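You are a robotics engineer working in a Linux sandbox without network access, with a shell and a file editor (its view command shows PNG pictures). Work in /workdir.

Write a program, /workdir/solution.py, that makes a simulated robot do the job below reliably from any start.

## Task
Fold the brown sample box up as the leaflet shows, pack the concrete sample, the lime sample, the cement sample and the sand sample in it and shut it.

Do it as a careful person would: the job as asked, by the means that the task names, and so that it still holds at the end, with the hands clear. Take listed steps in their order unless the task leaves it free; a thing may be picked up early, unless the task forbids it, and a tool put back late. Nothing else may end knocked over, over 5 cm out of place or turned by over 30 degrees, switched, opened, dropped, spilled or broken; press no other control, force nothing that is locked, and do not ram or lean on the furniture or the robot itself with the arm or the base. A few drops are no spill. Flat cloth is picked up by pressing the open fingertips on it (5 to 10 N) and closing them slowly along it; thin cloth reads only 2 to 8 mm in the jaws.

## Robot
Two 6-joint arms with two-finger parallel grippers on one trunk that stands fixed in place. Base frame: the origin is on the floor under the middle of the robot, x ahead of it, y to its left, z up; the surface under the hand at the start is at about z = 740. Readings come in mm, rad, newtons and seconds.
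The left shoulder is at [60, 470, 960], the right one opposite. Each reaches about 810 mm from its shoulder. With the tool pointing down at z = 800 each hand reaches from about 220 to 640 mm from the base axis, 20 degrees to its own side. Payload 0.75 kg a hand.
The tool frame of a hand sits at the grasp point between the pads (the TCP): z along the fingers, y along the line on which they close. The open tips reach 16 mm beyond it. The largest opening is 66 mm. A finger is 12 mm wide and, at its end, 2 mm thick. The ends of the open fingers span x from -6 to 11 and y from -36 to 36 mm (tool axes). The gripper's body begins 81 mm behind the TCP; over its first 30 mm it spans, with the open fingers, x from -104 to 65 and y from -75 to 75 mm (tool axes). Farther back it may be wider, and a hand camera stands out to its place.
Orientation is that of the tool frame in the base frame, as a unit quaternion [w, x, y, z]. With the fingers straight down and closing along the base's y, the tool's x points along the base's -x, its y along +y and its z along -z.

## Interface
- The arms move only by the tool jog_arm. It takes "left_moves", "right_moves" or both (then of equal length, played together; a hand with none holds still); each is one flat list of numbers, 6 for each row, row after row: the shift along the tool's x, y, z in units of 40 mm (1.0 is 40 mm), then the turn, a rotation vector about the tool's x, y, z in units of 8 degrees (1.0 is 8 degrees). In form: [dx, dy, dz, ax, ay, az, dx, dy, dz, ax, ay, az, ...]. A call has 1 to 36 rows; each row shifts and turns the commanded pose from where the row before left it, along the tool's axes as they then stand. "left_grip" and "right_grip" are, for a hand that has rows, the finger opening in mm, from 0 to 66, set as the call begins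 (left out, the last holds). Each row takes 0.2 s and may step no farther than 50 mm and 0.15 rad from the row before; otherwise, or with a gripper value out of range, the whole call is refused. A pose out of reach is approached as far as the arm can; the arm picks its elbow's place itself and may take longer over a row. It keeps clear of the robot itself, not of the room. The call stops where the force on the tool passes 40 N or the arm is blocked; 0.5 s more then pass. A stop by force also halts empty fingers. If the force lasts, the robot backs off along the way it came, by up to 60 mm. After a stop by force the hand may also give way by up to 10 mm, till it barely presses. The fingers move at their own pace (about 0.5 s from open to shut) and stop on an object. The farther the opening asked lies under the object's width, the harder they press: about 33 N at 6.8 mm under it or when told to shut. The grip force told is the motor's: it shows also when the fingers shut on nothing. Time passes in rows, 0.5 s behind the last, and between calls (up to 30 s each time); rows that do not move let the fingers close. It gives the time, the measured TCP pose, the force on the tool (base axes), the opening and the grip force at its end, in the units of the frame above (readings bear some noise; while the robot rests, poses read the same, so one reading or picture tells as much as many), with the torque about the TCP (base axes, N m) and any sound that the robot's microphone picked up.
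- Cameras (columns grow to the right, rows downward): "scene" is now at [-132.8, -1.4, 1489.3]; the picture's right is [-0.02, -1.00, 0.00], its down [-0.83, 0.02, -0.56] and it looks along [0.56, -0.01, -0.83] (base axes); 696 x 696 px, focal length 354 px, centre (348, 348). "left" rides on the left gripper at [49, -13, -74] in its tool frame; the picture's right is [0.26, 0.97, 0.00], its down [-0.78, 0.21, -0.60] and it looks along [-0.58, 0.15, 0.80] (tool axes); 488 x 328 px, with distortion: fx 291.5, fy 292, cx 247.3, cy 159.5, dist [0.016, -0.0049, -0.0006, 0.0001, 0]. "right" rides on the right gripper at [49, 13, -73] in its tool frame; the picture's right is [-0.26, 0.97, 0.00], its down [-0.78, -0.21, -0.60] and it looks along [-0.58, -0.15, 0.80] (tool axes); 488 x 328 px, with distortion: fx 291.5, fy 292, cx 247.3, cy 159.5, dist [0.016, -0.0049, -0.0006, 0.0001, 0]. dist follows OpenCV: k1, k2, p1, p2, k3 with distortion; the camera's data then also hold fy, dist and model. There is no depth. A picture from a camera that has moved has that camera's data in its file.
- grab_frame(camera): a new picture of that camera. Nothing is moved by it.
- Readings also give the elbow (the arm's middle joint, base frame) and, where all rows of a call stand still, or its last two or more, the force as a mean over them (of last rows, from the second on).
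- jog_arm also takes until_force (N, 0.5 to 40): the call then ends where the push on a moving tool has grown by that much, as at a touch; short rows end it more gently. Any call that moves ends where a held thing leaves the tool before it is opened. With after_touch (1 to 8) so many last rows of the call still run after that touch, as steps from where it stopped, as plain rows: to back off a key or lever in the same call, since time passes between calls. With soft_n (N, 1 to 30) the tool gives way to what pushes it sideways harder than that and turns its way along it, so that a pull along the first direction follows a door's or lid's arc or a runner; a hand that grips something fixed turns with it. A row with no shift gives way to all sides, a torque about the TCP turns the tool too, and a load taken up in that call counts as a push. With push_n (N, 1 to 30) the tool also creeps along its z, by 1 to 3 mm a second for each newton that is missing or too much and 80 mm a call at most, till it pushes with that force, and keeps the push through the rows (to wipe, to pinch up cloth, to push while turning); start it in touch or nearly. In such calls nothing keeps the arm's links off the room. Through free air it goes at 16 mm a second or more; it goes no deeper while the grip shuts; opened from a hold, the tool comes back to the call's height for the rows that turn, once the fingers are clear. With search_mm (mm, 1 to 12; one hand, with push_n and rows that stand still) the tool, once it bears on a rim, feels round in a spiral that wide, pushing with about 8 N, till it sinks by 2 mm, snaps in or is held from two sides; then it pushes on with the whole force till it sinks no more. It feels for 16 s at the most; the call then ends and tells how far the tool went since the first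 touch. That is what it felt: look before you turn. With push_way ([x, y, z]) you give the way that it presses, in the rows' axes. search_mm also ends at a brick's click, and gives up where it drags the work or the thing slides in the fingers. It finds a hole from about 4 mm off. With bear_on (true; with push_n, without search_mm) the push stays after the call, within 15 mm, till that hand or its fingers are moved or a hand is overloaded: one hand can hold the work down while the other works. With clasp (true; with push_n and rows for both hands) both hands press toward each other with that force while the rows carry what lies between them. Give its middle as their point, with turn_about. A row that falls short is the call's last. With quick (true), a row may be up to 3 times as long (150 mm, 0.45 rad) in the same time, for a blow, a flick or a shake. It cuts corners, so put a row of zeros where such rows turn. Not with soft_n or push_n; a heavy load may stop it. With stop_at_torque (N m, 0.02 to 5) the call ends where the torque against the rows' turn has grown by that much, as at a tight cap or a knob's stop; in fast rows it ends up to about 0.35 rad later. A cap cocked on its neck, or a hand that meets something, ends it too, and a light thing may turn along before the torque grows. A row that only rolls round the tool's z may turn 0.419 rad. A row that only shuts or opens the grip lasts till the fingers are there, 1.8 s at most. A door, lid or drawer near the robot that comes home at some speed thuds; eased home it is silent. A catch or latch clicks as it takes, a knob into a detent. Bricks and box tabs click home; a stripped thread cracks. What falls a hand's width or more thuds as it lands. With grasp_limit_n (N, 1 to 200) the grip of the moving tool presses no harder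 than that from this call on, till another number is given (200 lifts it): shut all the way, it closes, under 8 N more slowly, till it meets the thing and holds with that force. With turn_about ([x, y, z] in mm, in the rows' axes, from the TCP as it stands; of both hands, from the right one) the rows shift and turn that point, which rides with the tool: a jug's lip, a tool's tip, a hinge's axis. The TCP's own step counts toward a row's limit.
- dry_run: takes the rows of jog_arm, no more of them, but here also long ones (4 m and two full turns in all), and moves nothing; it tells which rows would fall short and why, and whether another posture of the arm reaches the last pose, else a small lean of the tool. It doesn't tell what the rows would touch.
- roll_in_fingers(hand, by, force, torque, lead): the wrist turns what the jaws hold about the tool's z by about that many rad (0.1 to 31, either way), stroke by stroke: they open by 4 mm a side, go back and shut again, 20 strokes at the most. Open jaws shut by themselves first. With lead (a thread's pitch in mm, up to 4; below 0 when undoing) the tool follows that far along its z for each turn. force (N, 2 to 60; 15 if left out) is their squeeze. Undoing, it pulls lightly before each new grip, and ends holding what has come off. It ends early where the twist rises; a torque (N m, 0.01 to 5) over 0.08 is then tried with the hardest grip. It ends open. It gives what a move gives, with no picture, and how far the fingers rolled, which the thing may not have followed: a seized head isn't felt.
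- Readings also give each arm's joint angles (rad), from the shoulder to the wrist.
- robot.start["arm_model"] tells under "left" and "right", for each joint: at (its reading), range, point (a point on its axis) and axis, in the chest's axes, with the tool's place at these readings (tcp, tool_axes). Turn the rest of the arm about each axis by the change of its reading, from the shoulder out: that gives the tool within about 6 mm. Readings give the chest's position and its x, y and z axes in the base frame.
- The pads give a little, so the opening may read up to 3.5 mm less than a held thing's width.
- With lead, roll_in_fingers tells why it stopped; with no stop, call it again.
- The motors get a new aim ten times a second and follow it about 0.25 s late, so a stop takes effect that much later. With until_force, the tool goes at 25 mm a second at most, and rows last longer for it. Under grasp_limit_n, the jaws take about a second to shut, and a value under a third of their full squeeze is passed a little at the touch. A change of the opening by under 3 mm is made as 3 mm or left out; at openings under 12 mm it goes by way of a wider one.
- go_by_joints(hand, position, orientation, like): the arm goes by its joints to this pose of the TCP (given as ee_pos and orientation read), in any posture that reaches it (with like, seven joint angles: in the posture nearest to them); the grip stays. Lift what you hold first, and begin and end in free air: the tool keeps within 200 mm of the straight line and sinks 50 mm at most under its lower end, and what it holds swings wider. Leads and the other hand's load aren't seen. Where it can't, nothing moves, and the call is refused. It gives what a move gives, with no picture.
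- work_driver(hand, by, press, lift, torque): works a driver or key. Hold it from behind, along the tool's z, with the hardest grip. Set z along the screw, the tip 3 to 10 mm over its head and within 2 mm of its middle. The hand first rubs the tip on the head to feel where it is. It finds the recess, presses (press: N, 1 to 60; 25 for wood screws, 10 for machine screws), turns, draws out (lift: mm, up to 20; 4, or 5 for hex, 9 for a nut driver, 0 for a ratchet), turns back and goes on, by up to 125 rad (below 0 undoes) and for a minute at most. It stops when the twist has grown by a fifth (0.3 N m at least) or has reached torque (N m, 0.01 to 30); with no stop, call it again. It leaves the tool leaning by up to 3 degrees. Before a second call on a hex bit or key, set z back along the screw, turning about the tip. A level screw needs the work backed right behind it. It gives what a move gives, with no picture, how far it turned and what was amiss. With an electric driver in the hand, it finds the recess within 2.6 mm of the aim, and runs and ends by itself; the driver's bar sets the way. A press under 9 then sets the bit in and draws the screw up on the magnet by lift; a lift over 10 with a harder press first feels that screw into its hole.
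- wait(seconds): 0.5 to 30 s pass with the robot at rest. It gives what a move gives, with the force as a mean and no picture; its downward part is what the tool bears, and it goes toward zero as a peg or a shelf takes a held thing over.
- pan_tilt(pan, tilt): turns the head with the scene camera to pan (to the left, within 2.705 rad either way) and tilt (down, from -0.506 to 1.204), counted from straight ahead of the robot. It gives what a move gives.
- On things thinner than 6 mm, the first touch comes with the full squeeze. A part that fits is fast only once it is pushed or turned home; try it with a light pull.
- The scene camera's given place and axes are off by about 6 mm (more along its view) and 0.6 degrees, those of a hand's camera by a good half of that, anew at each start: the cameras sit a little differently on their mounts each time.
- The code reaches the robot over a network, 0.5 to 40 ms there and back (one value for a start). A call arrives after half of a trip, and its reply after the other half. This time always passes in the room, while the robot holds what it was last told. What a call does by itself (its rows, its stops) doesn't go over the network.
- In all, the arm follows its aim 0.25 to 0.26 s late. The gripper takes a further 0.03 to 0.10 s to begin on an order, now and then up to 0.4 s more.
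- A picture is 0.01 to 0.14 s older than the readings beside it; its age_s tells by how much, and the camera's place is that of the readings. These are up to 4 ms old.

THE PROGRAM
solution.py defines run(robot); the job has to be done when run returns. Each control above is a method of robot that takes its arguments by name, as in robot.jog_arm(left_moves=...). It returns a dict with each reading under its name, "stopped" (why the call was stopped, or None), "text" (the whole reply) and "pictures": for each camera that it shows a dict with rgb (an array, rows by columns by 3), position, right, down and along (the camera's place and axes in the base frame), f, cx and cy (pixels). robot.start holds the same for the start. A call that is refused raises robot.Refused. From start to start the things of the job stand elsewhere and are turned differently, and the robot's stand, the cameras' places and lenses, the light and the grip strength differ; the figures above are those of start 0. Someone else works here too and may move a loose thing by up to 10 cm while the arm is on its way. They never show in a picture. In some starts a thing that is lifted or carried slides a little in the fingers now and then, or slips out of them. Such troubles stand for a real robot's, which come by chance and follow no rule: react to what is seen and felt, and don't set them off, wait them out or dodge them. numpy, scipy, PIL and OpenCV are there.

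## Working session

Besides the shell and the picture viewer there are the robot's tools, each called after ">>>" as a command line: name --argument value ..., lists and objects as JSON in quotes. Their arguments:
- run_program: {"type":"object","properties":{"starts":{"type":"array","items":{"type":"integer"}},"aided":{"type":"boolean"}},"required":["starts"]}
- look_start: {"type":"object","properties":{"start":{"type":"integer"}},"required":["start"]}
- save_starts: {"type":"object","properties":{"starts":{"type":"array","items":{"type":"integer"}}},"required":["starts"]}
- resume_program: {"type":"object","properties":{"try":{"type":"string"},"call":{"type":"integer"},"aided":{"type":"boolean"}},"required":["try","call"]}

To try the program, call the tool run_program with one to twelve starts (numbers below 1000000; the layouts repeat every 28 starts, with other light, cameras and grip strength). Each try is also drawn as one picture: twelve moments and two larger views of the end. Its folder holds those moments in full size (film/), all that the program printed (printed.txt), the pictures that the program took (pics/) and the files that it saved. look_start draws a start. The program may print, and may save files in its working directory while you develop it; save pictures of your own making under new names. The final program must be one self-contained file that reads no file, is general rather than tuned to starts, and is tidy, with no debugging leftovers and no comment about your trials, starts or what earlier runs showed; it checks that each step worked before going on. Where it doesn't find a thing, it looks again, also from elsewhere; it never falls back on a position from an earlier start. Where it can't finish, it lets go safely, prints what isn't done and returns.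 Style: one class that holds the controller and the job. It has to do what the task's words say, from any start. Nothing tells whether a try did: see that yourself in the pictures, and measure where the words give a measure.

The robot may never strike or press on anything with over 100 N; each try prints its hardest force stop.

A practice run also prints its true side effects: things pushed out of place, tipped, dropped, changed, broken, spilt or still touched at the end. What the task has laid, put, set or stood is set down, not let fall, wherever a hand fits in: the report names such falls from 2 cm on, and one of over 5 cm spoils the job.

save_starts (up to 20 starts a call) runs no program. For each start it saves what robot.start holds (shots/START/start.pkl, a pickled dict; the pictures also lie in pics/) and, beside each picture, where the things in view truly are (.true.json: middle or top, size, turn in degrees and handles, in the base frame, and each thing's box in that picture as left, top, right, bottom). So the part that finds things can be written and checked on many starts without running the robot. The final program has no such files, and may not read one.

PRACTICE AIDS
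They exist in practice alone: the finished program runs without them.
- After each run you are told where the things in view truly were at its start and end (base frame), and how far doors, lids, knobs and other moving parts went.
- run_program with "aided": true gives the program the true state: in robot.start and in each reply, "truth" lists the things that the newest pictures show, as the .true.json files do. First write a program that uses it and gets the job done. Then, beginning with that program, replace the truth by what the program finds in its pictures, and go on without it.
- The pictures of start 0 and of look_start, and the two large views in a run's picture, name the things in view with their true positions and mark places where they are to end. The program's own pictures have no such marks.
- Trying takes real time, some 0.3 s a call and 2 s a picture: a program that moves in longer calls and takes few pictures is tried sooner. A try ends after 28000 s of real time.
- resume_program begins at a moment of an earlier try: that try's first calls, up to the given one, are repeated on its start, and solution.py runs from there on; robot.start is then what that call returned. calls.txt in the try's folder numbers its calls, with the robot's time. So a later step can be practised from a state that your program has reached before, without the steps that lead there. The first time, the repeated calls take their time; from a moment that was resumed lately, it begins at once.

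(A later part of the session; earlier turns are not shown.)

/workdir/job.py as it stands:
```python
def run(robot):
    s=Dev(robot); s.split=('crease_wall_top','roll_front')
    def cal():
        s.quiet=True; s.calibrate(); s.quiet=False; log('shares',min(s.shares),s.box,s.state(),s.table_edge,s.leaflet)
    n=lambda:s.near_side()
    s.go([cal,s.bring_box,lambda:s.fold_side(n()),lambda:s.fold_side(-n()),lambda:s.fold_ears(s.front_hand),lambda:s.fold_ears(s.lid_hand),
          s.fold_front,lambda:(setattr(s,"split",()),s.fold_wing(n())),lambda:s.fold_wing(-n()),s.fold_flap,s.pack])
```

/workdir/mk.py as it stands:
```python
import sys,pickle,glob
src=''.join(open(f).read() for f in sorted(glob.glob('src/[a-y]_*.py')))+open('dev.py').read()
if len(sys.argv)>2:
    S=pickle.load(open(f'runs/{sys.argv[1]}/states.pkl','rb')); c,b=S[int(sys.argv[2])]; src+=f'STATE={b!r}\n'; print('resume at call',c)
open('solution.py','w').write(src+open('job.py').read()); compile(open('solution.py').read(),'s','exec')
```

```bash
cd /workdir && wc -l src/*.py dev.py job.py mk.py mock.py && cat src/a_head.py src/b_ctrl.py
```

```text
  234 src/a_head.py
  245 src/b_ctrl.py
  144 src/c_sight.py
  154 src/d_find.py
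  180 src/e_tools.py
  162 src/f_carry.py
  183 src/g_fold.py
   36 src/x_run.py
   79 dev.py
    7 job.py
    5 mk.py
   71 mock.py
 1500 total
"""Fold the brown sample box as its leaflet shows, pack the four samples in it and shut it.

Lengths are in mm and forces in N; angles of the job are in degrees, those of the joints in rad.
The box frame has its origin on the table under the middle of the box's floor: v points to the
lid, u along the front wall and z up.
"""
import re

import cv2
import numpy as np
from scipy import ndimage
from scipy.optimize import least_squares
from scipy.spatial.transform import Rotation

U, V, UP = np.eye(3)
ZERO = np.zeros(3)
TABLE = 740.0

# The arms: geometry, and how the soft joints answer to a load.
HANDS = ('left', 'right')
SIDE = {'left': 1, 'right': -1}
SHOULDER = {'left': np.array([60., 470., 960.]), 'right': np.array([60., -470., 960.])}
UPPER_ARM, FOREARM, WRIST_TO_TCP = np.array([59.55, 0., 300.]), 300.0, 199.8
JOINT_LOW = np.array([-3.054, -1.815, 0.035, -3.054, -1.833, -3.054])
JOINT_HIGH = np.array([3.054, 1.222, 3.107, 3.054, 2.199, 3.054])
JOINT_STIFFNESS = np.array([43, 265, 227, 10.4, 37, 10.4])
JOINT_LAG = np.array([1.5, 11.5, 8, 4, 5, 4]) * 1e-3
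JOINT_SAG = np.array([0, -2, 0, 0, -1.5, 0]) * 1e-3
REACH = 585.0
PLATFORM_EDGE, PLATFORM_TOP = 175.0, 833.0
TIP = np.array([2.5, 0., 16.])
OPEN = 66.0

# How far the readings may be off: six joint zeros, the arm's foot, a camera's place and turn.
ARM_SPREAD = np.array([.015, .008, .008, .045, .025, .045, 4, 4, 2])
CAMERA_SPREAD = {'left': np.array([2.5, 2.5, 3, .007, .007, .007]),
                 'right': np.array([2.5, 2.5, 3, .007, .007, .007]),
                 'scene': np.array([6, 6, 10, .011, .011, .011])}

CARD = 2.9


def blank_panels():
    """The blank's panels: name -> (parent, point on the hinge, way out from it, convex outlines)."""
    def band(near, far, half_near, half_far):
        return [(-half_near, near), (half_near, near), (half_far, far), (-half_far, far)]

    tabs = [[(s * 35, -162.7), (s * 70, -162.7), (s * 69, -165), (s * 36, -165)] for s in (1, -1)]
    panels = {
        'floor': (None, (0, 0), (0, 1), [band(-71.6, 71.7, 92, 92)]),
        'front wall': ('floor', (0, -71.6), (0, -1), [band(-71.6, -114.5, 92.5, 92.5)]),
        'wall top': ('front wall', (0, -114.5), (0, -1), [band(-114.5, -121.2, 89.5, 89.5)]),
        'inner wall': ('wall top', (0, -121.2), (0, -1), [band(-121.2, -162.7, 89.5, 87), *tabs]),
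        'back wall': ('floor', (0, 71.7), (0, 1), [band(71.7, 114.8, 92.3, 92.3)]),
        'lid': ('back wall', (0, 114.8), (0, 1), [band(114.8, 247.8, 87.5, 87.5)]),
        'flap': ('lid', (0, 247.8), (0, 1), [band(247.8, 282, 82.5, 71.7)])}
    for s in (1, -1):
        for name, parent, hinge, way, outline in (
                ('side', 'floor', (91.5, 0), (1, 0),
                 [(91.5, -68.2), (135.5, -68.2), (135.5, 68.2), (91.5, 68.2)]),
                ('back ear', ('side', s), (0, 68.2), (0, 1),
                 [(95.3, 68.2), (134, 68.2), (134, 100), (124, 117.3), (95.3, 117.3)]),
                ('front ear', ('side', s), (0, -68.2), (0, -1),
                 [(95.3, -68.2), (134.5, -68.2), (134.5, -104), (123, -124), (95.3, -124)]),
                ('wing', 'lid', (87, 0), (1, 0),
                 [(87, 239), (123.5, 227.3), (123.5, 157.7), (113, 139), (98, 124), (87, 120.7)])):
            mirror = np.array([s, 1])
            panels[name, s] = (parent, hinge * mirror, way * mirror, [outline * mirror])
    return panels


def slab_faces(outline):
    """Outward normals and offsets of the faces of a piece of card with this convex outline."""
    corners = np.array(outline, float)
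    edges = np.roll(corners, -1, 0) - corners
    normals = np.c_[edges[:, 1], -edges[:, 0]] / np.hypot(*edges.T)[:, None]
    normals *= np.sign(((corners - corners.mean(0)) * normals).sum(1))[:, None]
    return (np.vstack([np.c_[normals, np.zeros(len(corners))], UP, -UP]),
            np.r_[(corners * normals).sum(1), CARD, 0])


def rim_points(outlines):
    """Points along the upper and lower edges of a panel, and the way of the edge at each."""
    rows = []
    for outline in outlines:
        corners = np.array(outline, float)
        for a, b in zip(corners, np.roll(corners, -1, 0)):
            length = np.linalg.norm(b - a)
            for t in np.linspace(3, length - 3, int(length // 5)) if length > 9 else []:
                rows += [[*(a + (b - a) * t / length), z, *(b - a) / length, 0] for z in (0, CARD)]
    return np.array(rows)


PANELS = blank_panels()
PANEL_NAMES = list(PANELS)
SLABS = [(i, *slab_faces(o)) for i, panel in enumerate(PANELS.values()) for o in panel[3]]
RIM = np.vstack([rim_points(panel[3]) for panel in PANELS.values()])
RIM_PANEL = np.concatenate([[i] * len(rim_points(p[3])) for i, p in enumerate(PANELS.values())])


def unit(vector):
    return np.asarray(vector, float) / np.linalg.norm(vector)


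def spin(vector):
    """The rotation matrix of a rotation vector."""
    return cv2.Rodrigues(np.array(vector, float))[0]


def turn(axis, degrees):
    return spin(unit(axis) * np.radians(degrees))


def turn_between(start, end):
    """The rotation vector, in the start's axes, that leads from one orientation to another."""
    return Rotation.from_matrix(start.T @ end).as_rotvec()


def cos_sin(degrees):
    return np.array([np.cos(np.radians(degrees)), np.sin(np.radians(degrees))])


def wrap(degrees):
    return (degrees + 180) % 360 - 180


def leaning(towards, lean, outwards=None, tilt=0):
    """Tool axes that point down with the camera on the side of `towards`; the hand's top leans
    that way by `lean` and then towards `outwards`, along which the fingers close, by `tilt`."""
    axes = turn(np.cross(UP, towards), lean) @ np.column_stack([towards, np.cross(towards, UP), -UP])
    return turn(np.cross(UP, outwards), tilt) @ axes if tilt else axes


def arm_links(hand, q):
    """The TCP's place and axes at these joint angles, and each joint's point and axis."""
    shoulder = SHOULDER[hand]
    waist = spin(UP * q[0])
    elbow = shoulder + waist @ spin(V * q[1]) @ UPPER_ARM
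    forearm = waist @ spin(V * (q[1] + q[2]))
    wrist = elbow + forearm[:, 2] * FOREARM
    rolled = forearm @ spin(UP * q[3])
    axes = rolled @ spin(V * q[4]) @ spin(UP * q[5])
    points = np.array([shoulder, shoulder, elbow, wrist, wrist, wrist])
    joint_axes = np.array([UP, waist[:, 1], waist[:, 1], forearm[:, 2], rolled[:, 1], axes[:, 2]])
    return wrist + axes[:, 2] * WRIST_TO_TCP, axes, points, joint_axes


def arm_joints(hand, tcp, axes):
    """The joint angles for a pose of the TCP, or None if it is out of reach."""
    wrist = tcp - WRIST_TO_TCP * axes[:, 2] - SHOULDER[hand]
    upper, crank = np.linalg.norm(UPPER_ARM), np.arctan2(UPPER_ARM[0], UPPER_ARM[2])
    cosine = (wrist @ wrist - upper ** 2 - FOREARM ** 2) / (2 * upper * FOREARM)
    if abs(cosine) > 1:
        return None
    bend = np.arccos(cosine)
    waist = np.arctan2(wrist[1], wrist[0])
    pitch = (np.arctan2(np.hypot(*wrist[:2]), wrist[2]) - crank
             - np.arctan2(FOREARM * np.sin(bend), upper + FOREARM * cosine))
    m = (spin(UP * waist) @ spin(V * (pitch + bend + crank))).T @ axes
    return np.array([waist, pitch, bend + crank, np.arctan2(m[1, 2], m[0, 2]),
                     np.arccos(np.clip(m[2, 2], -1, 1)), np.arctan2(m[2, 1], -m[2, 0])])


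def panel_frames(pose, folds):
    """For a box at pose (x, y, yaw) with these fold angles: each panel's turn and shift, which
    lead from the flat blank's coordinates to the base frame."""
    frames = {None: (turn(UP, pose[2]), np.array([pose[0], pose[1], TABLE]))}
    for name, (parent, hinge, way, _) in PANELS.items():
        axes, origin = frames[parent]
        if folds.get(name):
            fold, point = turn([way[1], -way[0], 0], folds[name]), np.array([*hinge, CARD / 2])
            axes, origin = axes @ fold, origin + axes @ (point - fold @ point)
        frames[name] = axes, origin
    return tuple(np.array([frames[name][k] for name in PANELS]) for k in (0, 1))


def on_panels(frames, panels, points):
    """Where points of the flat blank, each on its panel, lie in the base frame."""
    return np.einsum('nij,nj->ni', frames[0][panels], points) + frames[1][panels]


def project(view, points):
    """The pixels at which a view shows these points; far outside for those behind it."""
    seen = (points - view['eye']) @ view['axes']
    return seen[..., :2] / np.maximum(seen[..., 2:], 1) * view['focal'] + view['centre']


def rays(view, pixels):
    flat = (pixels - view['centre']) / view['focal']
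    return np.concatenate([flat, np.ones_like(flat[..., :1])], -1) @ view['axes'].T


def on_level(view, pixels, height):
    """The points at this height over the table that a view shows at these pixels."""
    ways = rays(view, np.asarray(pixels, float))
    return view['eye'] + ways * (TABLE + height - view['eye'][2]) / np.minimum(ways[..., 2:], -1e-6)


def shows_card(view, frames, pixels):
    """Whether the box, folded as the frames say, covers each of these pixels."""
    ways, covered = rays(view, pixels), np.zeros(len(pixels), bool)
    for panel, normals, offsets in SLABS:
        normals = normals @ frames[0][panel].T
        room = offsets - normals @ (view['eye'] - frames[1][panel])
        rate = normals @ ways.T + 1e-12
        depth = room[:, None] / rate
        covered |= np.where(rate < 0, depth, 0).max(0) < np.where(rate > 0, depth, np.inf).min(0)
    return covered


def sample(image, pixels):
    """An image's values at these pixels; NaN outside of it."""
    grid = np.clip(pixels, -9, 9999).astype(np.float32).reshape(-1, pixels.shape[-2], 2)
    values = cv2.remap(image, grid, None, cv2.INTER_LINEAR, borderMode=cv2.BORDER_CONSTANT,
                       borderValue=(np.nan,) * 3)
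    return values.reshape(pixels.shape[:-1] + image.shape[2:])


def table_grid(xs, ys, height=0):
    x, y = np.meshgrid(xs, ys, indexing='ij')
    return np.stack([x, y, np.full(x.shape, TABLE + height)], -1)


LEAFLET_SLOPE = 0.5

JAR_RADIUS, JAR_HEIGHT = 23.5, 32.0
BLOCK = np.array([70., 40., 28.])
CONCRETE = 'concrete sample'
# The jars are told apart by their lids: how much of each lid's colour a pixel has.
LID_COLOURS = {
    'lime sample': lambda red, green, blue: np.log(red / green) / .65 - .25,
    'cement sample': lambda red, green, blue: np.log(green / np.maximum(red, blue)) / .35,
    'sand sample': lambda red, green, blue: np.log(np.minimum(green, red) / blue) / .5 - .45}
SAMPLES = (CONCRETE, *LID_COLOURS)
def corner_cloud(low, high):
    """Points over the surface of a block."""
    ticks = [np.linspace(a, b, int(np.ceil((b - a) / 12)) + 1) for a, b in zip(low, high)]
    grid = np.stack(np.meshgrid(*ticks, indexing='ij'), -1).reshape(-1, 3)
    return grid[((grid == low) | (grid == high)).any(1)]


# The gripper's rail, wrist, camera and spare mount, in tool axes.
HAND_BODY = {hand: np.vstack([corner_cloud(*block) for block in (
    ((-22, -75, -111), (28, 75, -81)), ((-25, -32, -200), (25, 32, -111)),
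    ((28, -13 * s - 18, -111), (66, -13 * s + 18, -68)), ((-108, -23, -140), (-25, 23, -92)))])
    for hand, s in SIDE.items()}


def finger_cloud(width):
    """Points on the tapering fingers at this opening, in tool axes."""
    back = np.arange(0, 98, 8.)
    swell = np.minimum(back, 73) * .34
    return np.vstack([np.c_[2.5 + x * (5.5 + swell), y * (width / 2 + (2 + swell) * outer), 16 - back]
                      for x in (-1, 0, 1) for y in (-1, 1) for outer in (0, 1)])


class BoxPacker:
    """The controller of the two arms, the sight, and the job."""

    def __init__(self, robot):
        self.robot = robot
        self.reading = robot.start
        self.clicks = 0
        self.in_step = True
        self.arm_error = {hand: np.zeros(9) for hand in HANDS}
        self.camera_error = {camera: np.zeros(6) for camera in CAMERA_SPREAD}
        self.table_colour = {}
        self.mount = {}
        self.commanded, self.aimed, self.joints, self.lag, self.trim = {}, {}, {}, {}, {}
        for hand in HANDS:
            tcp, axes = self.read_pose(hand)
            picture = robot.start['pictures'][hand]
            self.mount[hand] = (axes.T @ (picture['position'] - tcp), axes.T @ self.axes_of(picture))
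            self.take_command(hand, tcp, axes)
        self.box = np.zeros(3)
        self.folds = {}
        self.front_hand, self.lid_hand = HANDS
        self.holding_down = self.in_hand = None
        self.samples = {}
        self.leaflet = None
        self.table_edge = 0.0

    # ---------------------------------------------------------------- the arms

    def read_pose(self, hand):
        w, x, y, z = self.reading[hand + '_orientation']
        return np.array(self.reading[hand + '_ee_pos'], float), Rotation.from_quat([x, y, z, w]).as_matrix()

    def read_joints(self, hand):
        angles, s = self.reading[hand + '_joint angles'], -SIDE[hand]
        return np.array([s * angles[0], angles[1], angles[3], s * angles[4], angles[5], s * angles[6]])

    def true_pose(self, hand, q=None, error=None):
        """Where the TCP truly is at these readings of the joints."""
        error = self.arm_error[hand] if error is None else error
        tcp, axes = arm_links(hand, (self.read_joints(hand) if q is None else q) + error[:6])[:2]
        return tcp + error[6:], axes

    def take_command(self, hand, tcp, axes):
        """Note the pose that the robot now holds as its command for this hand."""
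        self.commanded[hand] = tcp, axes
        self.joints[hand] = self.read_joints(hand)
        self.aimed[hand] = (*self.true_pose(hand), ZERO, ZERO)
        self.lag[hand], self.trim[hand] = np.zeros(6), np.zeros(6)

    def joints_for(self, hand, aim):
        """The readings at which the hand meets an aim: (point, tool axes, that point in the tool
        frame, force to exert there). None if the arm cannot get there."""
        point, axes, offset, _ = aim
        q = arm_joints(hand, point - axes @ offset - self.arm_error[hand][6:], axes)
        if q is None:
            return None
        q = q - self.arm_error[hand][:6]
        return q if (q > JOINT_LOW).all() and (q < JOINT_HIGH).all() else None

    def stretch(self, hand, aim):
        """How far the wrist is from the shoulder at an aim."""
        point, axes, offset, _ = aim
        wrist = point - axes @ (offset + UP * WRIST_TO_TCP)
        return np.linalg.norm(wrist - self.arm_error[hand][6:] - SHOULDER[hand])

    def command_for(self, hand, aim):
        """The pose to command so that the soft joints come to rest at the aim, with its force."""
        q = self.joints_for(hand, aim)
        if q is None:
            raise RuntimeError(f'the {hand} hand cannot reach {aim[0].round()}')
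        q = q + self.trim[hand]
        self.lag[hand] = np.clip(self.lag[hand] + 4 * (q - self.joints[hand]), -JOINT_LAG, JOINT_LAG)
        self.joints[hand] = q
        tcp, axes, points, joint_axes = arm_links(hand, q)
        torque = np.cross(joint_axes, tcp + axes @ aim[2] - points) @ aim[3] / 1000
        q = q + torque / JOINT_STIFFNESS + self.lag[hand] + JOINT_SAG
        return arm_links(hand, np.clip(q, JOINT_LOW + .005, JOINT_HIGH - .005))[:2]

    def note(self, reply):
        self.reading = {**self.reading, **reply}
        self.clicks += sum(line.count('click') for line in reply['text'].split('\n') if 'heard' in line)

    def move(self, paths, grip=None, step=30, rows=1, force_step=3, **options):
        """Lead each hand through its aims, all in step, by at most `step` mm a row."""
        paths = {hand: path if isinstance(path, list) else [path] for hand, path in paths.items()}
        goals = []
        for leg in range(max(map(len, paths.values()))):
            count, legs = rows, {}
            for hand, path in paths.items():
                point, axes, offset, force = aim = path[min(leg, len(path) - 1)]
                point0, axes0, offset0, force0 = self.aimed[hand]
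                point0, twist = point0 + axes0 @ (offset - offset0), turn_between(axes0, axes)
                legs[hand] = point0, point - point0, axes0, twist, offset, force0, force - force0
                self.aimed[hand] = aim
                count = max(count, np.linalg.norm(point - point0) / step, np.linalg.norm(twist) / .14,
                            np.linalg.norm(force - force0) / force_step)
            for t in np.linspace(0, 1, int(np.ceil(count - 1e-6)) + 1)[1:]:
                goals.append({
                    hand: self.command_for(hand, (point + shift * t, axes @ spin(twist * t), offset, force + rise * t))
                    for hand, (point, shift, axes, twist, offset, force, rise) in legs.items()})
        options.update({hand + '_grip': float(width) for hand, width in (grip or {}).items()})
        self.jog(goals, options)

    def rows_to(self, goals):
        """The rows of one call that lead through the first of these goals (a pose for each hand),
        and the number of the row at which each is reached."""
        rows, ends = {hand: [] for hand in goals[0]}, [0]
        for goal in goals:
            legs = {hand: (tcp - self.commanded[hand][0], turn_between(self.commanded[hand][1], axes))
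                    for hand, (tcp, axes) in goal.items()}
            count = 1 + int(max(max(np.linalg.norm(shift) / 49, np.linalg.norm(twist) / .148)
                                for shift, twist in legs.values()))
            if ends[-1] + count > 36:
                break
            for hand, (shift, twist) in legs.items():
                for i in range(count):
                    axes = self.commanded[hand][1] @ spin(twist * i / count)
                    rows[hand] += (np.r_[axes.T @ shift / 40, np.degrees(twist) / 8] / count).tolist()
            ends.append(ends[-1] + count)
            self.commanded.update(goal)
        return {hand + '_moves': moves for hand, moves in rows.items()}, ends[1:]

    def jog(self, goals, options):
        """Command these goals, one a row. Card that springs from the fingers is no reason to give up."""
        repeats = 3
        while goals:
            moves, ends = self.rows_to(goals)
            self.note(self.robot.jog_arm(**moves, **options))
            if stop := self.reading['stopped']:
                self.in_step, repeats = False, repeats - 1
                if self.in_hand or 'left the tool' not in stop or not repeats:
                    for hand in HANDS:
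                        self.take_command(hand, *self.read_pose(hand))
                    raise RuntimeError(stop)
                goals = [{**self.commanded, **goal} for goal in goals]
                self.commanded = {hand: self.read_pose(hand) for hand in HANDS}
                ends = [end for end in ends if end < int(re.search(r'\d+', stop).group())]
            goals = goals[len(ends):]

    def make_up(self, hand):
        """From now on, add to the hand's commands most of what its readings differ from the aim."""
        miss = self.joints_for(hand, self.aimed[hand]) - self.read_joints(hand)
        self.trim[hand] = self.trim[hand] + .8 * miss * (abs(miss) > .0012)

    def settle(self, *hands):
        """In free air: bring the hands exactly to their aims."""
        for _ in range(2):
            for hand in hands:
                self.make_up(hand)
            self.move({hand: self.aimed[hand] for hand in hands})

    def lead(self, hand, aims, step=6):
        """Lead a hand through aims against a springy load, making up for its miss at each."""
        for aim in aims:
            self.make_up(hand)
            self.move({hand: aim}, step=step)

    def wait(self, seconds):
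        self.note(self.robot.wait(seconds=seconds))

    @staticmethod
    def above(aim, height=110):
        """An aim lifted to this height if it is lower, and without its force."""
        point, axes, offset, _ = aim
        return np.array([*point[:2], max(point[2], TABLE + height)]), axes, offset, ZERO

    def way_between(self, hand, start, end):
        """Aims along which the joints turn evenly from one aim to another, with no dip between."""
        ends = [self.joints_for(hand, aim) for aim in (start, end)]
        if ends[0] is None or ends[1] is None:
            raise RuntimeError(f'the {hand} hand cannot reach {end[0].round()}')
        way, low, change = [], (start[0] + start[1] @ (end[2] - start[2]))[2], abs(ends[1] - ends[0])
        count = max(change.max() / .12, np.linalg.norm(turn_between(start[1], end[1])) / .11, change[:3].max() / .07)
        for t in np.linspace(0, 1, int(count) + 2)[1:]:
            tcp, axes = self.true_pose(hand, ends[0] + (ends[1] - ends[0]) * t)
            way.append(self.above((tcp + axes @ end[2], axes, end[2], ZERO), low + (end[0][2] - low) * t - TABLE))
        return way

    def travel(self, aims, grip=None, height=110, step=45):
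        """Lift the hands to this height and take them over their aims."""
        paths = {}
        for hand, aim in aims.items():
            self.trim[hand] = np.zeros(6)
            start = self.above(self.aimed[hand], height)
            paths[hand] = [start] + self.way_between(hand, start, self.above(aim, height))
        self.move(paths, grip, step)

    def park(self, *hands):
        """Take the hands to their own sides, out of the scene camera's way."""
        rests = {hand: (np.array([310., SIDE[hand] * 500, 975.]), leaning(-U, 0), TIP, ZERO) for hand in hands}
        rests = {hand: aim for hand, aim in rests.items() if np.linalg.norm(aim[0] - self.aimed[hand][0]) > 40}
        if rests:
            self.travel(rests)
        if len(hands) == 2 and not self.in_step:
            self.get_in_step()

    def get_in_step(self):
        """A stop leaves the robot's command unknown by some millimetres: set it outright."""
        for hand in HANDS:
            tcp, axes = self.read_pose(hand)
            self.note(self.robot.go_by_joints(
                hand=hand, position=tcp.tolist(), like=self.reading[hand + '_joint angles'],
                orientation=np.roll(Rotation.from_matrix(axes).as_quat(), 1).tolist()))
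            self.commanded[hand] = tcp, axes
        self.in_step = True

    def clearance(self, hand, aim, width=OPEN):
        """The room that the hand has at an aim from the table, the platform and the leaflet."""
        point, axes, offset, _ = aim
        body = point + (HAND_BODY[hand] - offset) @ axes.T
        cloud = np.vstack([body, point + (finger_cloud(width) - offset) @ axes.T])
        platform = np.hypot(np.maximum(cloud[:, 0] - PLATFORM_EDGE, 0),
                            np.maximum(cloud[:, 2] - PLATFORM_TOP, 0))
        return min(body[:, 2].min() - TABLE + 15, platform.min(), self.leaflet_gap(cloud).min())

    def leaflet_gap(self, points):
        """How far points are in front of the leaflet or beside it."""
        middle, along, half = self.leaflet
        away = points - middle
        ahead = away @ np.cross(UP, along) + LEAFLET_SLOPE * away[:, 2]
        beside = np.maximum(abs(away @ along) - half, 0)
        return np.hypot(np.maximum(ahead, 0), beside)
```

```bash
cd /workdir && cat src/e_tools.py src/g_fold.py
```

```text
    # ---------------------------------------------------------------- working on the box

    def aim(self, point, axes, offset=TIP, force=ZERO):
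        """An aim given in the box frame."""
        return self.at(*point), self.box_axes() @ axes, np.array(offset, float), self.box_axes() @ force

    def point_of(self, hand):
        """Where the tool's aimed point truly is."""
        tcp, axes = self.true_pose(hand)
        return tcp + axes @ self.aimed[hand][2]

    def own_side(self, hand):
        """The direction in the box frame that points to the hand's own side."""
        return -V if hand == self.front_hand else V

    def near_side(self):
        """The sign of u on the box's side that is nearer to the robot."""
        return -1 if abs(wrap(self.box[2])) < 90 else 1

    def least_lean(self, hand, aims_at, lean=0, reach=REACH):
        """The least lean, from this one on, at which the hand reaches all of aims_at(lean)."""
        while lean < 46 and max(self.stretch(hand, aim) for aim in aims_at(lean)) > reach:
            lean += 2
        return lean

    def come_down(self, hand, aim, width):
        """Go to an aim in free air from above."""
        self.travel({hand: aim}, {hand: width})
        self.move({hand: aim})
        self.settle(hand)

    def hold_down(self, hand, u, v, lean, force=18):
        """Keep the box in place with the shut fingertips of one hand."""
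        def press(lean, z=CARD, force=0):
            return self.aim((u, v, z), leaning(towards, lean), (8, 0, 16), -UP * force)

        self.park(*(set(HANDS) - {hand}))
        for inwards in np.arange(0, 1, .1):
            towards = unit(self.own_side(hand) + U * self.near_side() * inwards)
            if self.stretch(hand, press(44)) < REACH - 20:
                break
        lean = self.least_lean(hand, lambda lean: [press(lean)], lean, REACH - 20)
        self.come_down(hand, press(lean, 20), 0)
        self.move({hand: [press(lean, CARD + 1), press(lean, CARD, force)]}, step=8)
        self.holding_down = hand, self.aimed[hand]
        self.track([self.look('scene')])

    def braced(self, force):
        """The holding hand's aim, with this force in the box frame besides its press."""
        hand, (point, axes, offset, press) = self.holding_down
        return {hand: (point, axes, offset, press + self.box_axes() @ force)}

    def lift_off(self, *hands):
        """Ease off sideways first, so that nothing is flung or dragged, then lift the hands."""
        paths = {}
        for hand in hands:
            point, axes, offset, force = self.aimed[hand]
            rest = np.r_[self.point_of(hand)[:2], point[2]], axes, offset
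            paths[hand] = [(*rest, force * UP), (*rest, ZERO), self.above((*rest, ZERO), point[2] - TABLE + 25)]
        self.move(paths, step=15)
        if self.holding_down and self.holding_down[0] in hands:
            self.holding_down = None

    def clear_view(self):
        """Let go of the box, park both hands and take a scene picture."""
        if self.holding_down:
            self.lift_off(self.holding_down[0])
        self.park(*HANDS)
        return self.look('scene')

    def inspect(self, hand, u, v, bearing=None, elevation=56, distance=250):
        """A picture of a place on the box from a hand's camera, by default from the hand's own side."""
        bearing = self.box[2] + (90 * self.own_side(hand)[1] if bearing is None else bearing)
        for lower in range(0, 31, 3):
            aim = self.viewing_aim(hand, self.at(u, v, 20), bearing, elevation - lower, distance + 5 * lower)
            if self.stretch(hand, aim) < REACH:
                break
        self.travel({hand: aim}, {hand: OPEN}, height=min(aim[0][2] - TABLE, 110))
        self.wait(.5)
        return self.look(hand)

    def disagreement(self, views, options):
        """For each option (box pose, folds): the area in mm2 on which it is at odds with the views."""
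        wrong = np.zeros(len(options))
        frames = [panel_frames(*option) for option in options]
        for view in views:
            points = np.vstack([on_panels(frame, RIM_PANEL[::4], RIM[::4, :3]) for frame in frames])
            size = np.array(view['card'].shape[::-1])
            low, high = (np.clip(bound(project(view, points), 0), 0, size - 1).astype(int) for bound in (np.min, np.max))
            stride = 1 if view['camera'] == 'scene' else 3
            pixels = np.mgrid[low[0]:high[0]:stride, low[1]:high[1]:stride].reshape(2, -1).T
            card = np.clip(view['card'][pixels[:, 1], pixels[:, 0]] * 1.3 - .15, 0, 1)
            pixels, card = pixels[np.isfinite(card)], card[np.isfinite(card)]
            area = (stride * np.linalg.norm(self.at(0, 0, 0) - view['eye']) / view['focal'][0]) ** 2
            wrong += [abs(shows_card(view, frame, pixels) - card).sum() * area for frame in frames]
        return wrong

    def measure(self, views, *names):
        """Find the angles of these folds, which may be far from what is expected of them."""
        for name in names:
            angles = np.r_[self.folds.get(name, 0), np.arange(0, 121, 15)]
            wrong = self.disagreement(views, [(self.box, {**self.folds, name: angle}) for angle in angles])
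            self.folds[name] = angles[np.argmin(wrong + 2 * abs(angles - angles[0]))]
        return self.track(views, names)

    def locate_box(self, view):
        """Find the box anew, also if it has been pushed away."""
        if self.track([view], shift=6) > .8:
            return
        if not any(angle > 20 for angle in self.folds.values()):
            share = self.find_blank(view)
        else:
            for span, twist in ((80, 24), (40, 12), (20, 6), (10, 3)):
                poses = [self.box + np.multiply(step, [span, span, twist]) for step in np.array([*np.ndindex(3, 3, 3)]) - 1]
                self.box = poses[self.disagreement([view], [(pose, self.folds) for pose in poses]).argmin()]
            share = self.track([view], shift=10, radii=(20, 12, 6, 3))
        if share < .5:
            raise RuntimeError('the box is not where it can be made out')

    def working_pose(self, side=0):
        """Where the box should lie for work on its near (-1) or far (1) side, or on its middle (0):
        the least and the greatest x, and y and yaw."""
        yaw = 0 if self.near_side() < 0 else 180
        y = 65 * SIDE[self.front_hand]
        needed = np.array([[u, y + v * cos_sin(yaw)[0], TABLE + z] for v in (-150, 0, 150, 280)
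                           for u, z in ((150, 0), (208, 80))]) - (0 if side > 0 else 30 * U)
        high = next((x for x in range(440, 300, -4) if self.leaflet_gap(needed + x * U).min() > 12), 300)
        low = max(394, self.table_edge + (152 if side < 0 else 95))
        if low + 12 > high:
            low, high = (high - 12, high) if side > 0 else (low, low + 12)
        return low, high, y, yaw

    def bring_box(self, side=0):
        """Slide the box to where the next fold has room."""
        for _ in range(5):
            self.locate_box(self.clear_view())
            low, high, y, yaw = self.working_pose(side)
            if low - 2 <= self.box[0] <= high + 2 and abs(self.box[1] - y) < 15 and abs(wrap(self.box[2] - yaw)) < 4:
                if not self.clear_space(self.box):
                    return
                continue
            goal = np.array([low + 6, y, self.box[2] + wrap(yaw - self.box[2])])
            if not self.clear_space(goal):
                self.slide_box(goal)
        raise RuntimeError('the box does not stay where it is put')

    def slide_box(self, goal, press=6., friction=.5):
        """Slide the box to a pose with one hand on its floor and one on its lid."""
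        start = self.box.copy()
        spots = {self.front_hand: -10 * V, self.lid_hand: 190 * V}

        def touch(hand, pose, z=CARD, force=ZERO):
            def leaned(lean):
                return point, turn(np.cross(UP, SHOULDER[hand] - point), lean) @ upright, TIP, force

            axes = turn(UP, pose[2])
            point = np.array([*pose[:2], TABLE + z]) + axes @ spots[hand]
            upright = leaning(axes @ U * self.near_side(), 0)
            return leaned(self.least_lean(hand, lambda lean: [leaned(lean)], 10, REACH - 25))

        def both(pose, z=CARD + 1, force=0., pull=0.):
            ways = {hand: touch(hand, goal)[0] - touch(hand, start)[0] for hand in HANDS}
            return {hand: touch(hand, pose, z, unit(ways[hand] + 1e-6) * pull - UP * force) for hand in HANDS}

        self.travel(both(start), dict.fromkeys(HANDS, 0))
        self.move(both(start, 20))
        self.settle(*HANDS)
        self.move(both(start), step=8)
        self.move(both(start, force=press))
        way = [both(start + (goal - start) * t, force=press, pull=press * friction) for t in np.linspace(0, 1, 6)]
        self.move({hand: [aims[hand] for aims in way] for hand in HANDS}, step=8)
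        for _ in range(6):
            misses = {hand: (way[-1][hand][0] - self.point_of(hand)) * (U + V) for hand in HANDS}
            if max(map(np.linalg.norm, misses.values())) < 4:
                break
            self.move({hand: (*self.aimed[hand][:3], self.aimed[hand][3] + miss / max(np.linalg.norm(miss), 4))
                       for hand, miss in misses.items()}, force_step=.4)
        self.lift_off(*HANDS)
        self.box = goal

    # ---------------------------------------------------------------- folding

    def raise_panel(self, hand, name, hinge, outwards, width, top, dwell, opening=OPEN, push=6.):
        """Get one open finger under a panel, lifting it by its edge first if it lies flat, and bend
        it over to `top` degrees for `dwell` seconds, so that it springs back to the angle wanted."""
        hinge, radius, now = np.array([*hinge, 0.]), width - 13, self.folds.get(name, 0)
        towards = np.cross(UP, outwards)
        towards *= np.sign(towards @ self.box_axes().T @ (SHOULDER[hand] - self.at(*hinge)))

        def finger(out, z, pull=0., lift=0., tilt=12, lean=None):
            lean = leaned if lean is None else lean
            axes = leaning(towards, lean, outwards, tilt)
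            offset = (2.5 + min(5.5, .55 * lean), opening / 2 * np.sign(axes[:, 1] @ outwards), 16)
            return self.aim(hinge + outwards * out + UP * z, axes, offset, UP * lift - outwards * pull)

        def under(angle, share):
            (c, s), force = cos_sin(angle), share * 300 * np.radians(.45 * angle + 7) / radius
            return finger(radius * c + 2 * s, radius * s - 2 * c + 1.5, force * s, force * c,
                          np.interp(angle, (60, 140), (12, 24)))

        leaned = self.least_lean(hand, lambda lean: [finger(width + 10, 0, lean=lean), finger(-radius, 10, lean=lean)])
        if now < 12:
            self.come_down(hand, finger(width + (30 if name == 'front wall' else 5), 12), opening)
            self.move({hand: [finger(width + 5, -1), finger(width + 5, -1, 0, -4)]}, step=6)
            self.move({hand: finger(width, -1, push, -1), **self.braced(outwards * push / 2)}, step=2, force_step=2)
            lifts = [(c * width, s * width - 1, c * push + 2 * s, 2 * c - s * push)
                     for c, s in map(cos_sin, range(5, 46, 5))]
            self.move({hand: [finger(*lift) for lift in lifts]}, step=2)
            self.move({hand: finger(width + 5, width * .45), **self.braced(ZERO)}, step=6)
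        else:
            self.come_down(hand, finger(width * cos_sin(min(now, 90))[0] + 10, 12), opening)
        if now < 40:
            self.move({hand: [finger(width + 5, 0), finger(width - 3, 0, 1)]
                       + [under(angle, .5) for angle in (15, 30, 45)]}, step=5)
        angles = [*range(int(max(60, now)), int(min(top, 150)) - 5, 15)] + [min(top, 150)] * (3 if top < 150 else 1)
        self.lead(hand, [under(angle, .5) for angle in angles])
        if top > 150:
            self.move({hand: finger(-radius, 5, 0, -8, 24)}, step=4)
        self.wait(dwell)
        self.trim[hand] = np.zeros(6)
        self.move({hand: [under(angle, 0) for angle in np.arange(top - 15, 59, -15)]
                   + [finger(width * .7 + 8, radius), finger(width * .7 + 8, 90)]}, step=12)

    def fold_side(self, s):
        name = 'side', s
        self.bring_box(-s * self.near_side())
        self.hold_down(self.lid_hand, -50 * s, 10, 38)
        self.raise_panel(self.front_hand, name, (91.5 * s, 0), U * s, 44, 144, 30)
        self.folds[name] = 83
        self.measure([self.clear_view(), self.inspect(self.front_hand, 40 * s, -20)], name)
        if self.folds[name] < 78:
            raise RuntimeError('a side has not come up')

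    def fold_ear(self, hand, s):
        """Swing an ear of a side in with the open fingers, then pinch it against the side to crease it."""
        along, outwards = self.own_side(hand), U * s
        name, gap = (('front ear', s), 22) if hand == self.front_hand else (('back ear', s), 15)

        def finger(out, ahead, width, tilt=0, z=12, lean=None):
            axes = leaning(along, leaned if lean is None else lean, outwards, tilt)
            return self.aim(outwards * (91.5 + out) + along * (68.2 + ahead) + UP * z, axes,
                            (2.5, width / 2 * np.sign(axes[:, 1] @ outwards), 16))

        def swung(angle, radius, width, tilt=0):
            c, s = cos_sin(angle)
            return finger(2 * c - radius * s, radius * c + 7 * s, width, tilt)

        leaned = self.least_lean(hand, lambda lean: [finger(22, 44, OPEN, 8, lean=lean), finger(-25, -30, -OPEN, lean=lean),
                                                     finger(4, -30, 15, lean=lean)], 22)
        self.come_down(hand, finger(24, 44, OPEN, 8), OPEN)
        self.move({hand: [swung(angle, 43, OPEN, 8) for angle in range(0, 81, 20)]}, step=8)
        self.move({hand: [finger(-42, 64, OPEN, 4), finger(-20, 64, -OPEN)]}, step=20)
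        self.move({hand: [swung(angle, 41, -OPEN) for angle in (40, 60, 80, 100, 120, 135)]}, step=8)
        self.move({hand: finger(3 - gap, -27, -gap)}, {hand: gap}, step=12)
        self.wait(3)
        self.move({hand: finger(-30, -24, -56)}, {hand: 56}, step=12)
        self.move({hand: [finger(-38, 12, -56), finger(-38, 20, -56, z=90)]}, step=20)
        self.folds[name] = 90
        return name

    def fold_ears(self, hand):
        """Fold the two ears on this hand's end of the box."""
        self.bring_box()
        if hand == self.front_hand:
            self.hold_down(self.lid_hand, 0, 100, 38, 12)
        else:
            self.hold_down(self.front_hand, 0, -50, 40, 12)
        kind = 'front ear' if hand == self.front_hand else 'back ear'
        names = [self.fold_ear(hand, s) for s in (1, -1) if self.folds.get((kind, s), 0) < 55]
        views = [self.clear_view(), self.inspect(hand, 0, 80 * self.own_side(hand)[1])]
        self.measure(views, *names)
        self.track(views, [('side', 1), ('side', -1)])
        if min(self.folds[name] for name in names) < 55:
            raise RuntimeError('an ear is not folded in')

    def front_finger(self, v, z, width, tilt, push=0., lift=0.):
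        """An aim on the box's middle line for the front hand, whose fingers close along v. It is for
        the inner face of the outer finger at this opening, or of the inner finger if that is negative."""
        axes = leaning(U * self.near_side(), 0, -V, tilt)
        return self.aim((0, v, z), axes, (2.5, -width / 2 * np.sign(axes[1, 1]), 16), V * push + UP * lift)

    def crease_wall_top(self, push=6.5):
        """Push the front panels up by their edge until the wall top's crease gives, and bend that over."""
        hand, edge, finger = self.front_hand, -162.7, self.front_finger
        self.come_down(hand, finger(edge - 5, 12, OPEN, 15), OPEN)
        self.move({hand: [finger(edge - 5, -1, OPEN, 15), finger(edge - 5, -1, OPEN, 15, 0, -4)]}, step=6)
        self.move({hand: finger(edge, -1, OPEN, 15, push, -1), **self.braced(-V * push / 2)}, step=2, force_step=2)
        path = []
        for bend in range(2, 15, 2):
            out, z = sum(length * cos_sin(bend * share) for length, share in ((43, 1), (6.7, 1.85), (41.4, 2.6)))
            c, s = cos_sin(1.8 * bend)
            path.append(finger(-70 - out, z - 1, OPEN, 15, push * c + .7 * s, .7 * c - push * s))
        self.move({hand: path}, step=2, force_step=9)
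        self.move({hand: [finger(v, z, OPEN, 15, force) for v, z, force in
                          ((-142, 35, 4), (-127, 40, 2.5), (-112, 41, 2), (-103, 39, 2))], **self.braced(-V)}, step=3)
        self.wait(1)
        self.move({hand: [finger(-120, 40, OPEN, 15), finger(-150, 32, OPEN, 15), finger(-150, 70, OPEN, 15)],
                   **self.braced(ZERO)}, step=12)

    def roll_front(self):
        """Roll the inner wall over the ears with the inner finger while the outer one keeps the front
        wall upright, then pinch the double wall."""
        hand, finger = self.front_hand, self.front_finger
        self.come_down(hand, finger(-112, 66, -47, 50), 47)
        self.move({hand: [finger(v, z, -47, 50, push) for v, z, push in
                          ((-95, 68, 0), (-80, 70, 1), (-62, 68, 1.5), (-52, 66, 2.5))]}, step=5)
        for outer, inner in (((-73, 28), (-43, 64)), ((-73, 28), (-43, 64)), ((-73, 22), (-38, 54)),
                             ((-73, 18), (-37, 45)), ((-73, 15), (-37, 36)), ((-73, 12), (-40, 27)),
                             ((-73, 10), (-45, 19)), ((-73, 9), (-51, 13))):
            across = np.subtract(inner, outer)
            self.make_up(hand)
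            self.move({hand: finger(*np.add(inner, outer) / 2, 0, np.degrees(np.arctan2(*across[::-1])), 3, -2)},
                      {hand: np.hypot(*across)}, step=4, rows=2)
        self.trim[hand] = np.zeros(6)
        for width in (19, 16, 13, 10, 7, 4):
            self.move({hand: finger(max(width, 9) / 2 - 73, 11, 0, 0)}, {hand: width}, step=4, rows=2)
        self.move({hand: finger(-68.5, 11, 0, 0, 0, -15)}, rows=2)
        for limit in (15, 8, 4):
            self.move({hand: self.aimed[hand]}, {hand: 0}, rows=4, grasp_limit_n=limit)
        self.move({hand: finger(-68.5, 11, 0, 0)}, {hand: 24}, rows=3, grasp_limit_n=200)
        self.move({hand: finger(-68.5, 80, 0, 0)}, step=15)

    def click_front(self):
        """Press the top of the double wall until its tabs click into the floor."""
        hand = self.front_hand

        def press(z, force=0):
            return self.aim((0, -66, z), leaning(-V, 0), TIP, -UP * force)

        self.come_down(hand, press(58), 40)
        self.move({hand: press(47)}, step=5)
        for force in (5, 10, 15, 22, 28):
            self.move({hand: press(46, force)}, rows=2)
        self.move({hand: [press(47), press(90)]})

    def fold_front(self):
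        self.bring_box()
        self.hold_down(self.lid_hand, 0, 55, 44)
        self.crease_wall_top()
        self.folds['wall top'] = 52
        self.track([self.look('scene')], ['wall top'])
        self.raise_panel(self.front_hand, 'front wall', (0, -71.6), -V, 45, 84, 1)
        self.folds['front wall'] = 45
        self.track([self.look('scene')], ['front wall'])
        self.roll_front()
        self.folds.update({'front wall': 90, 'wall top': 90, 'inner wall': 90})
        self.locate_box(self.clear_view())
        self.click_front()

    def fold_wing(self, s):
        self.bring_box(-s * self.near_side())
        self.hold_down(self.front_hand, -35 * s, 166, 44)
        self.raise_panel(self.lid_hand, ('wing', s), (87 * s, 188), U * s, 36.5, 170, 1)
        self.folds['wing', s] = 95
        self.measure([self.clear_view(), self.inspect(self.lid_hand, 40 * s, 190)], ('wing', s))

    def fold_flap(self):
        self.bring_box()
        self.hold_down(self.front_hand, 35 * self.near_side(), 165, 40)
        self.raise_panel(self.lid_hand, 'flap', (-35 * self.near_side(), 247.8), V, 34.2, 115, 1, opening=44)
        self.folds['flap'] = 60
        self.measure([self.clear_view(), self.inspect(self.lid_hand, 0, 230, elevation=75)], 'flap')
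```

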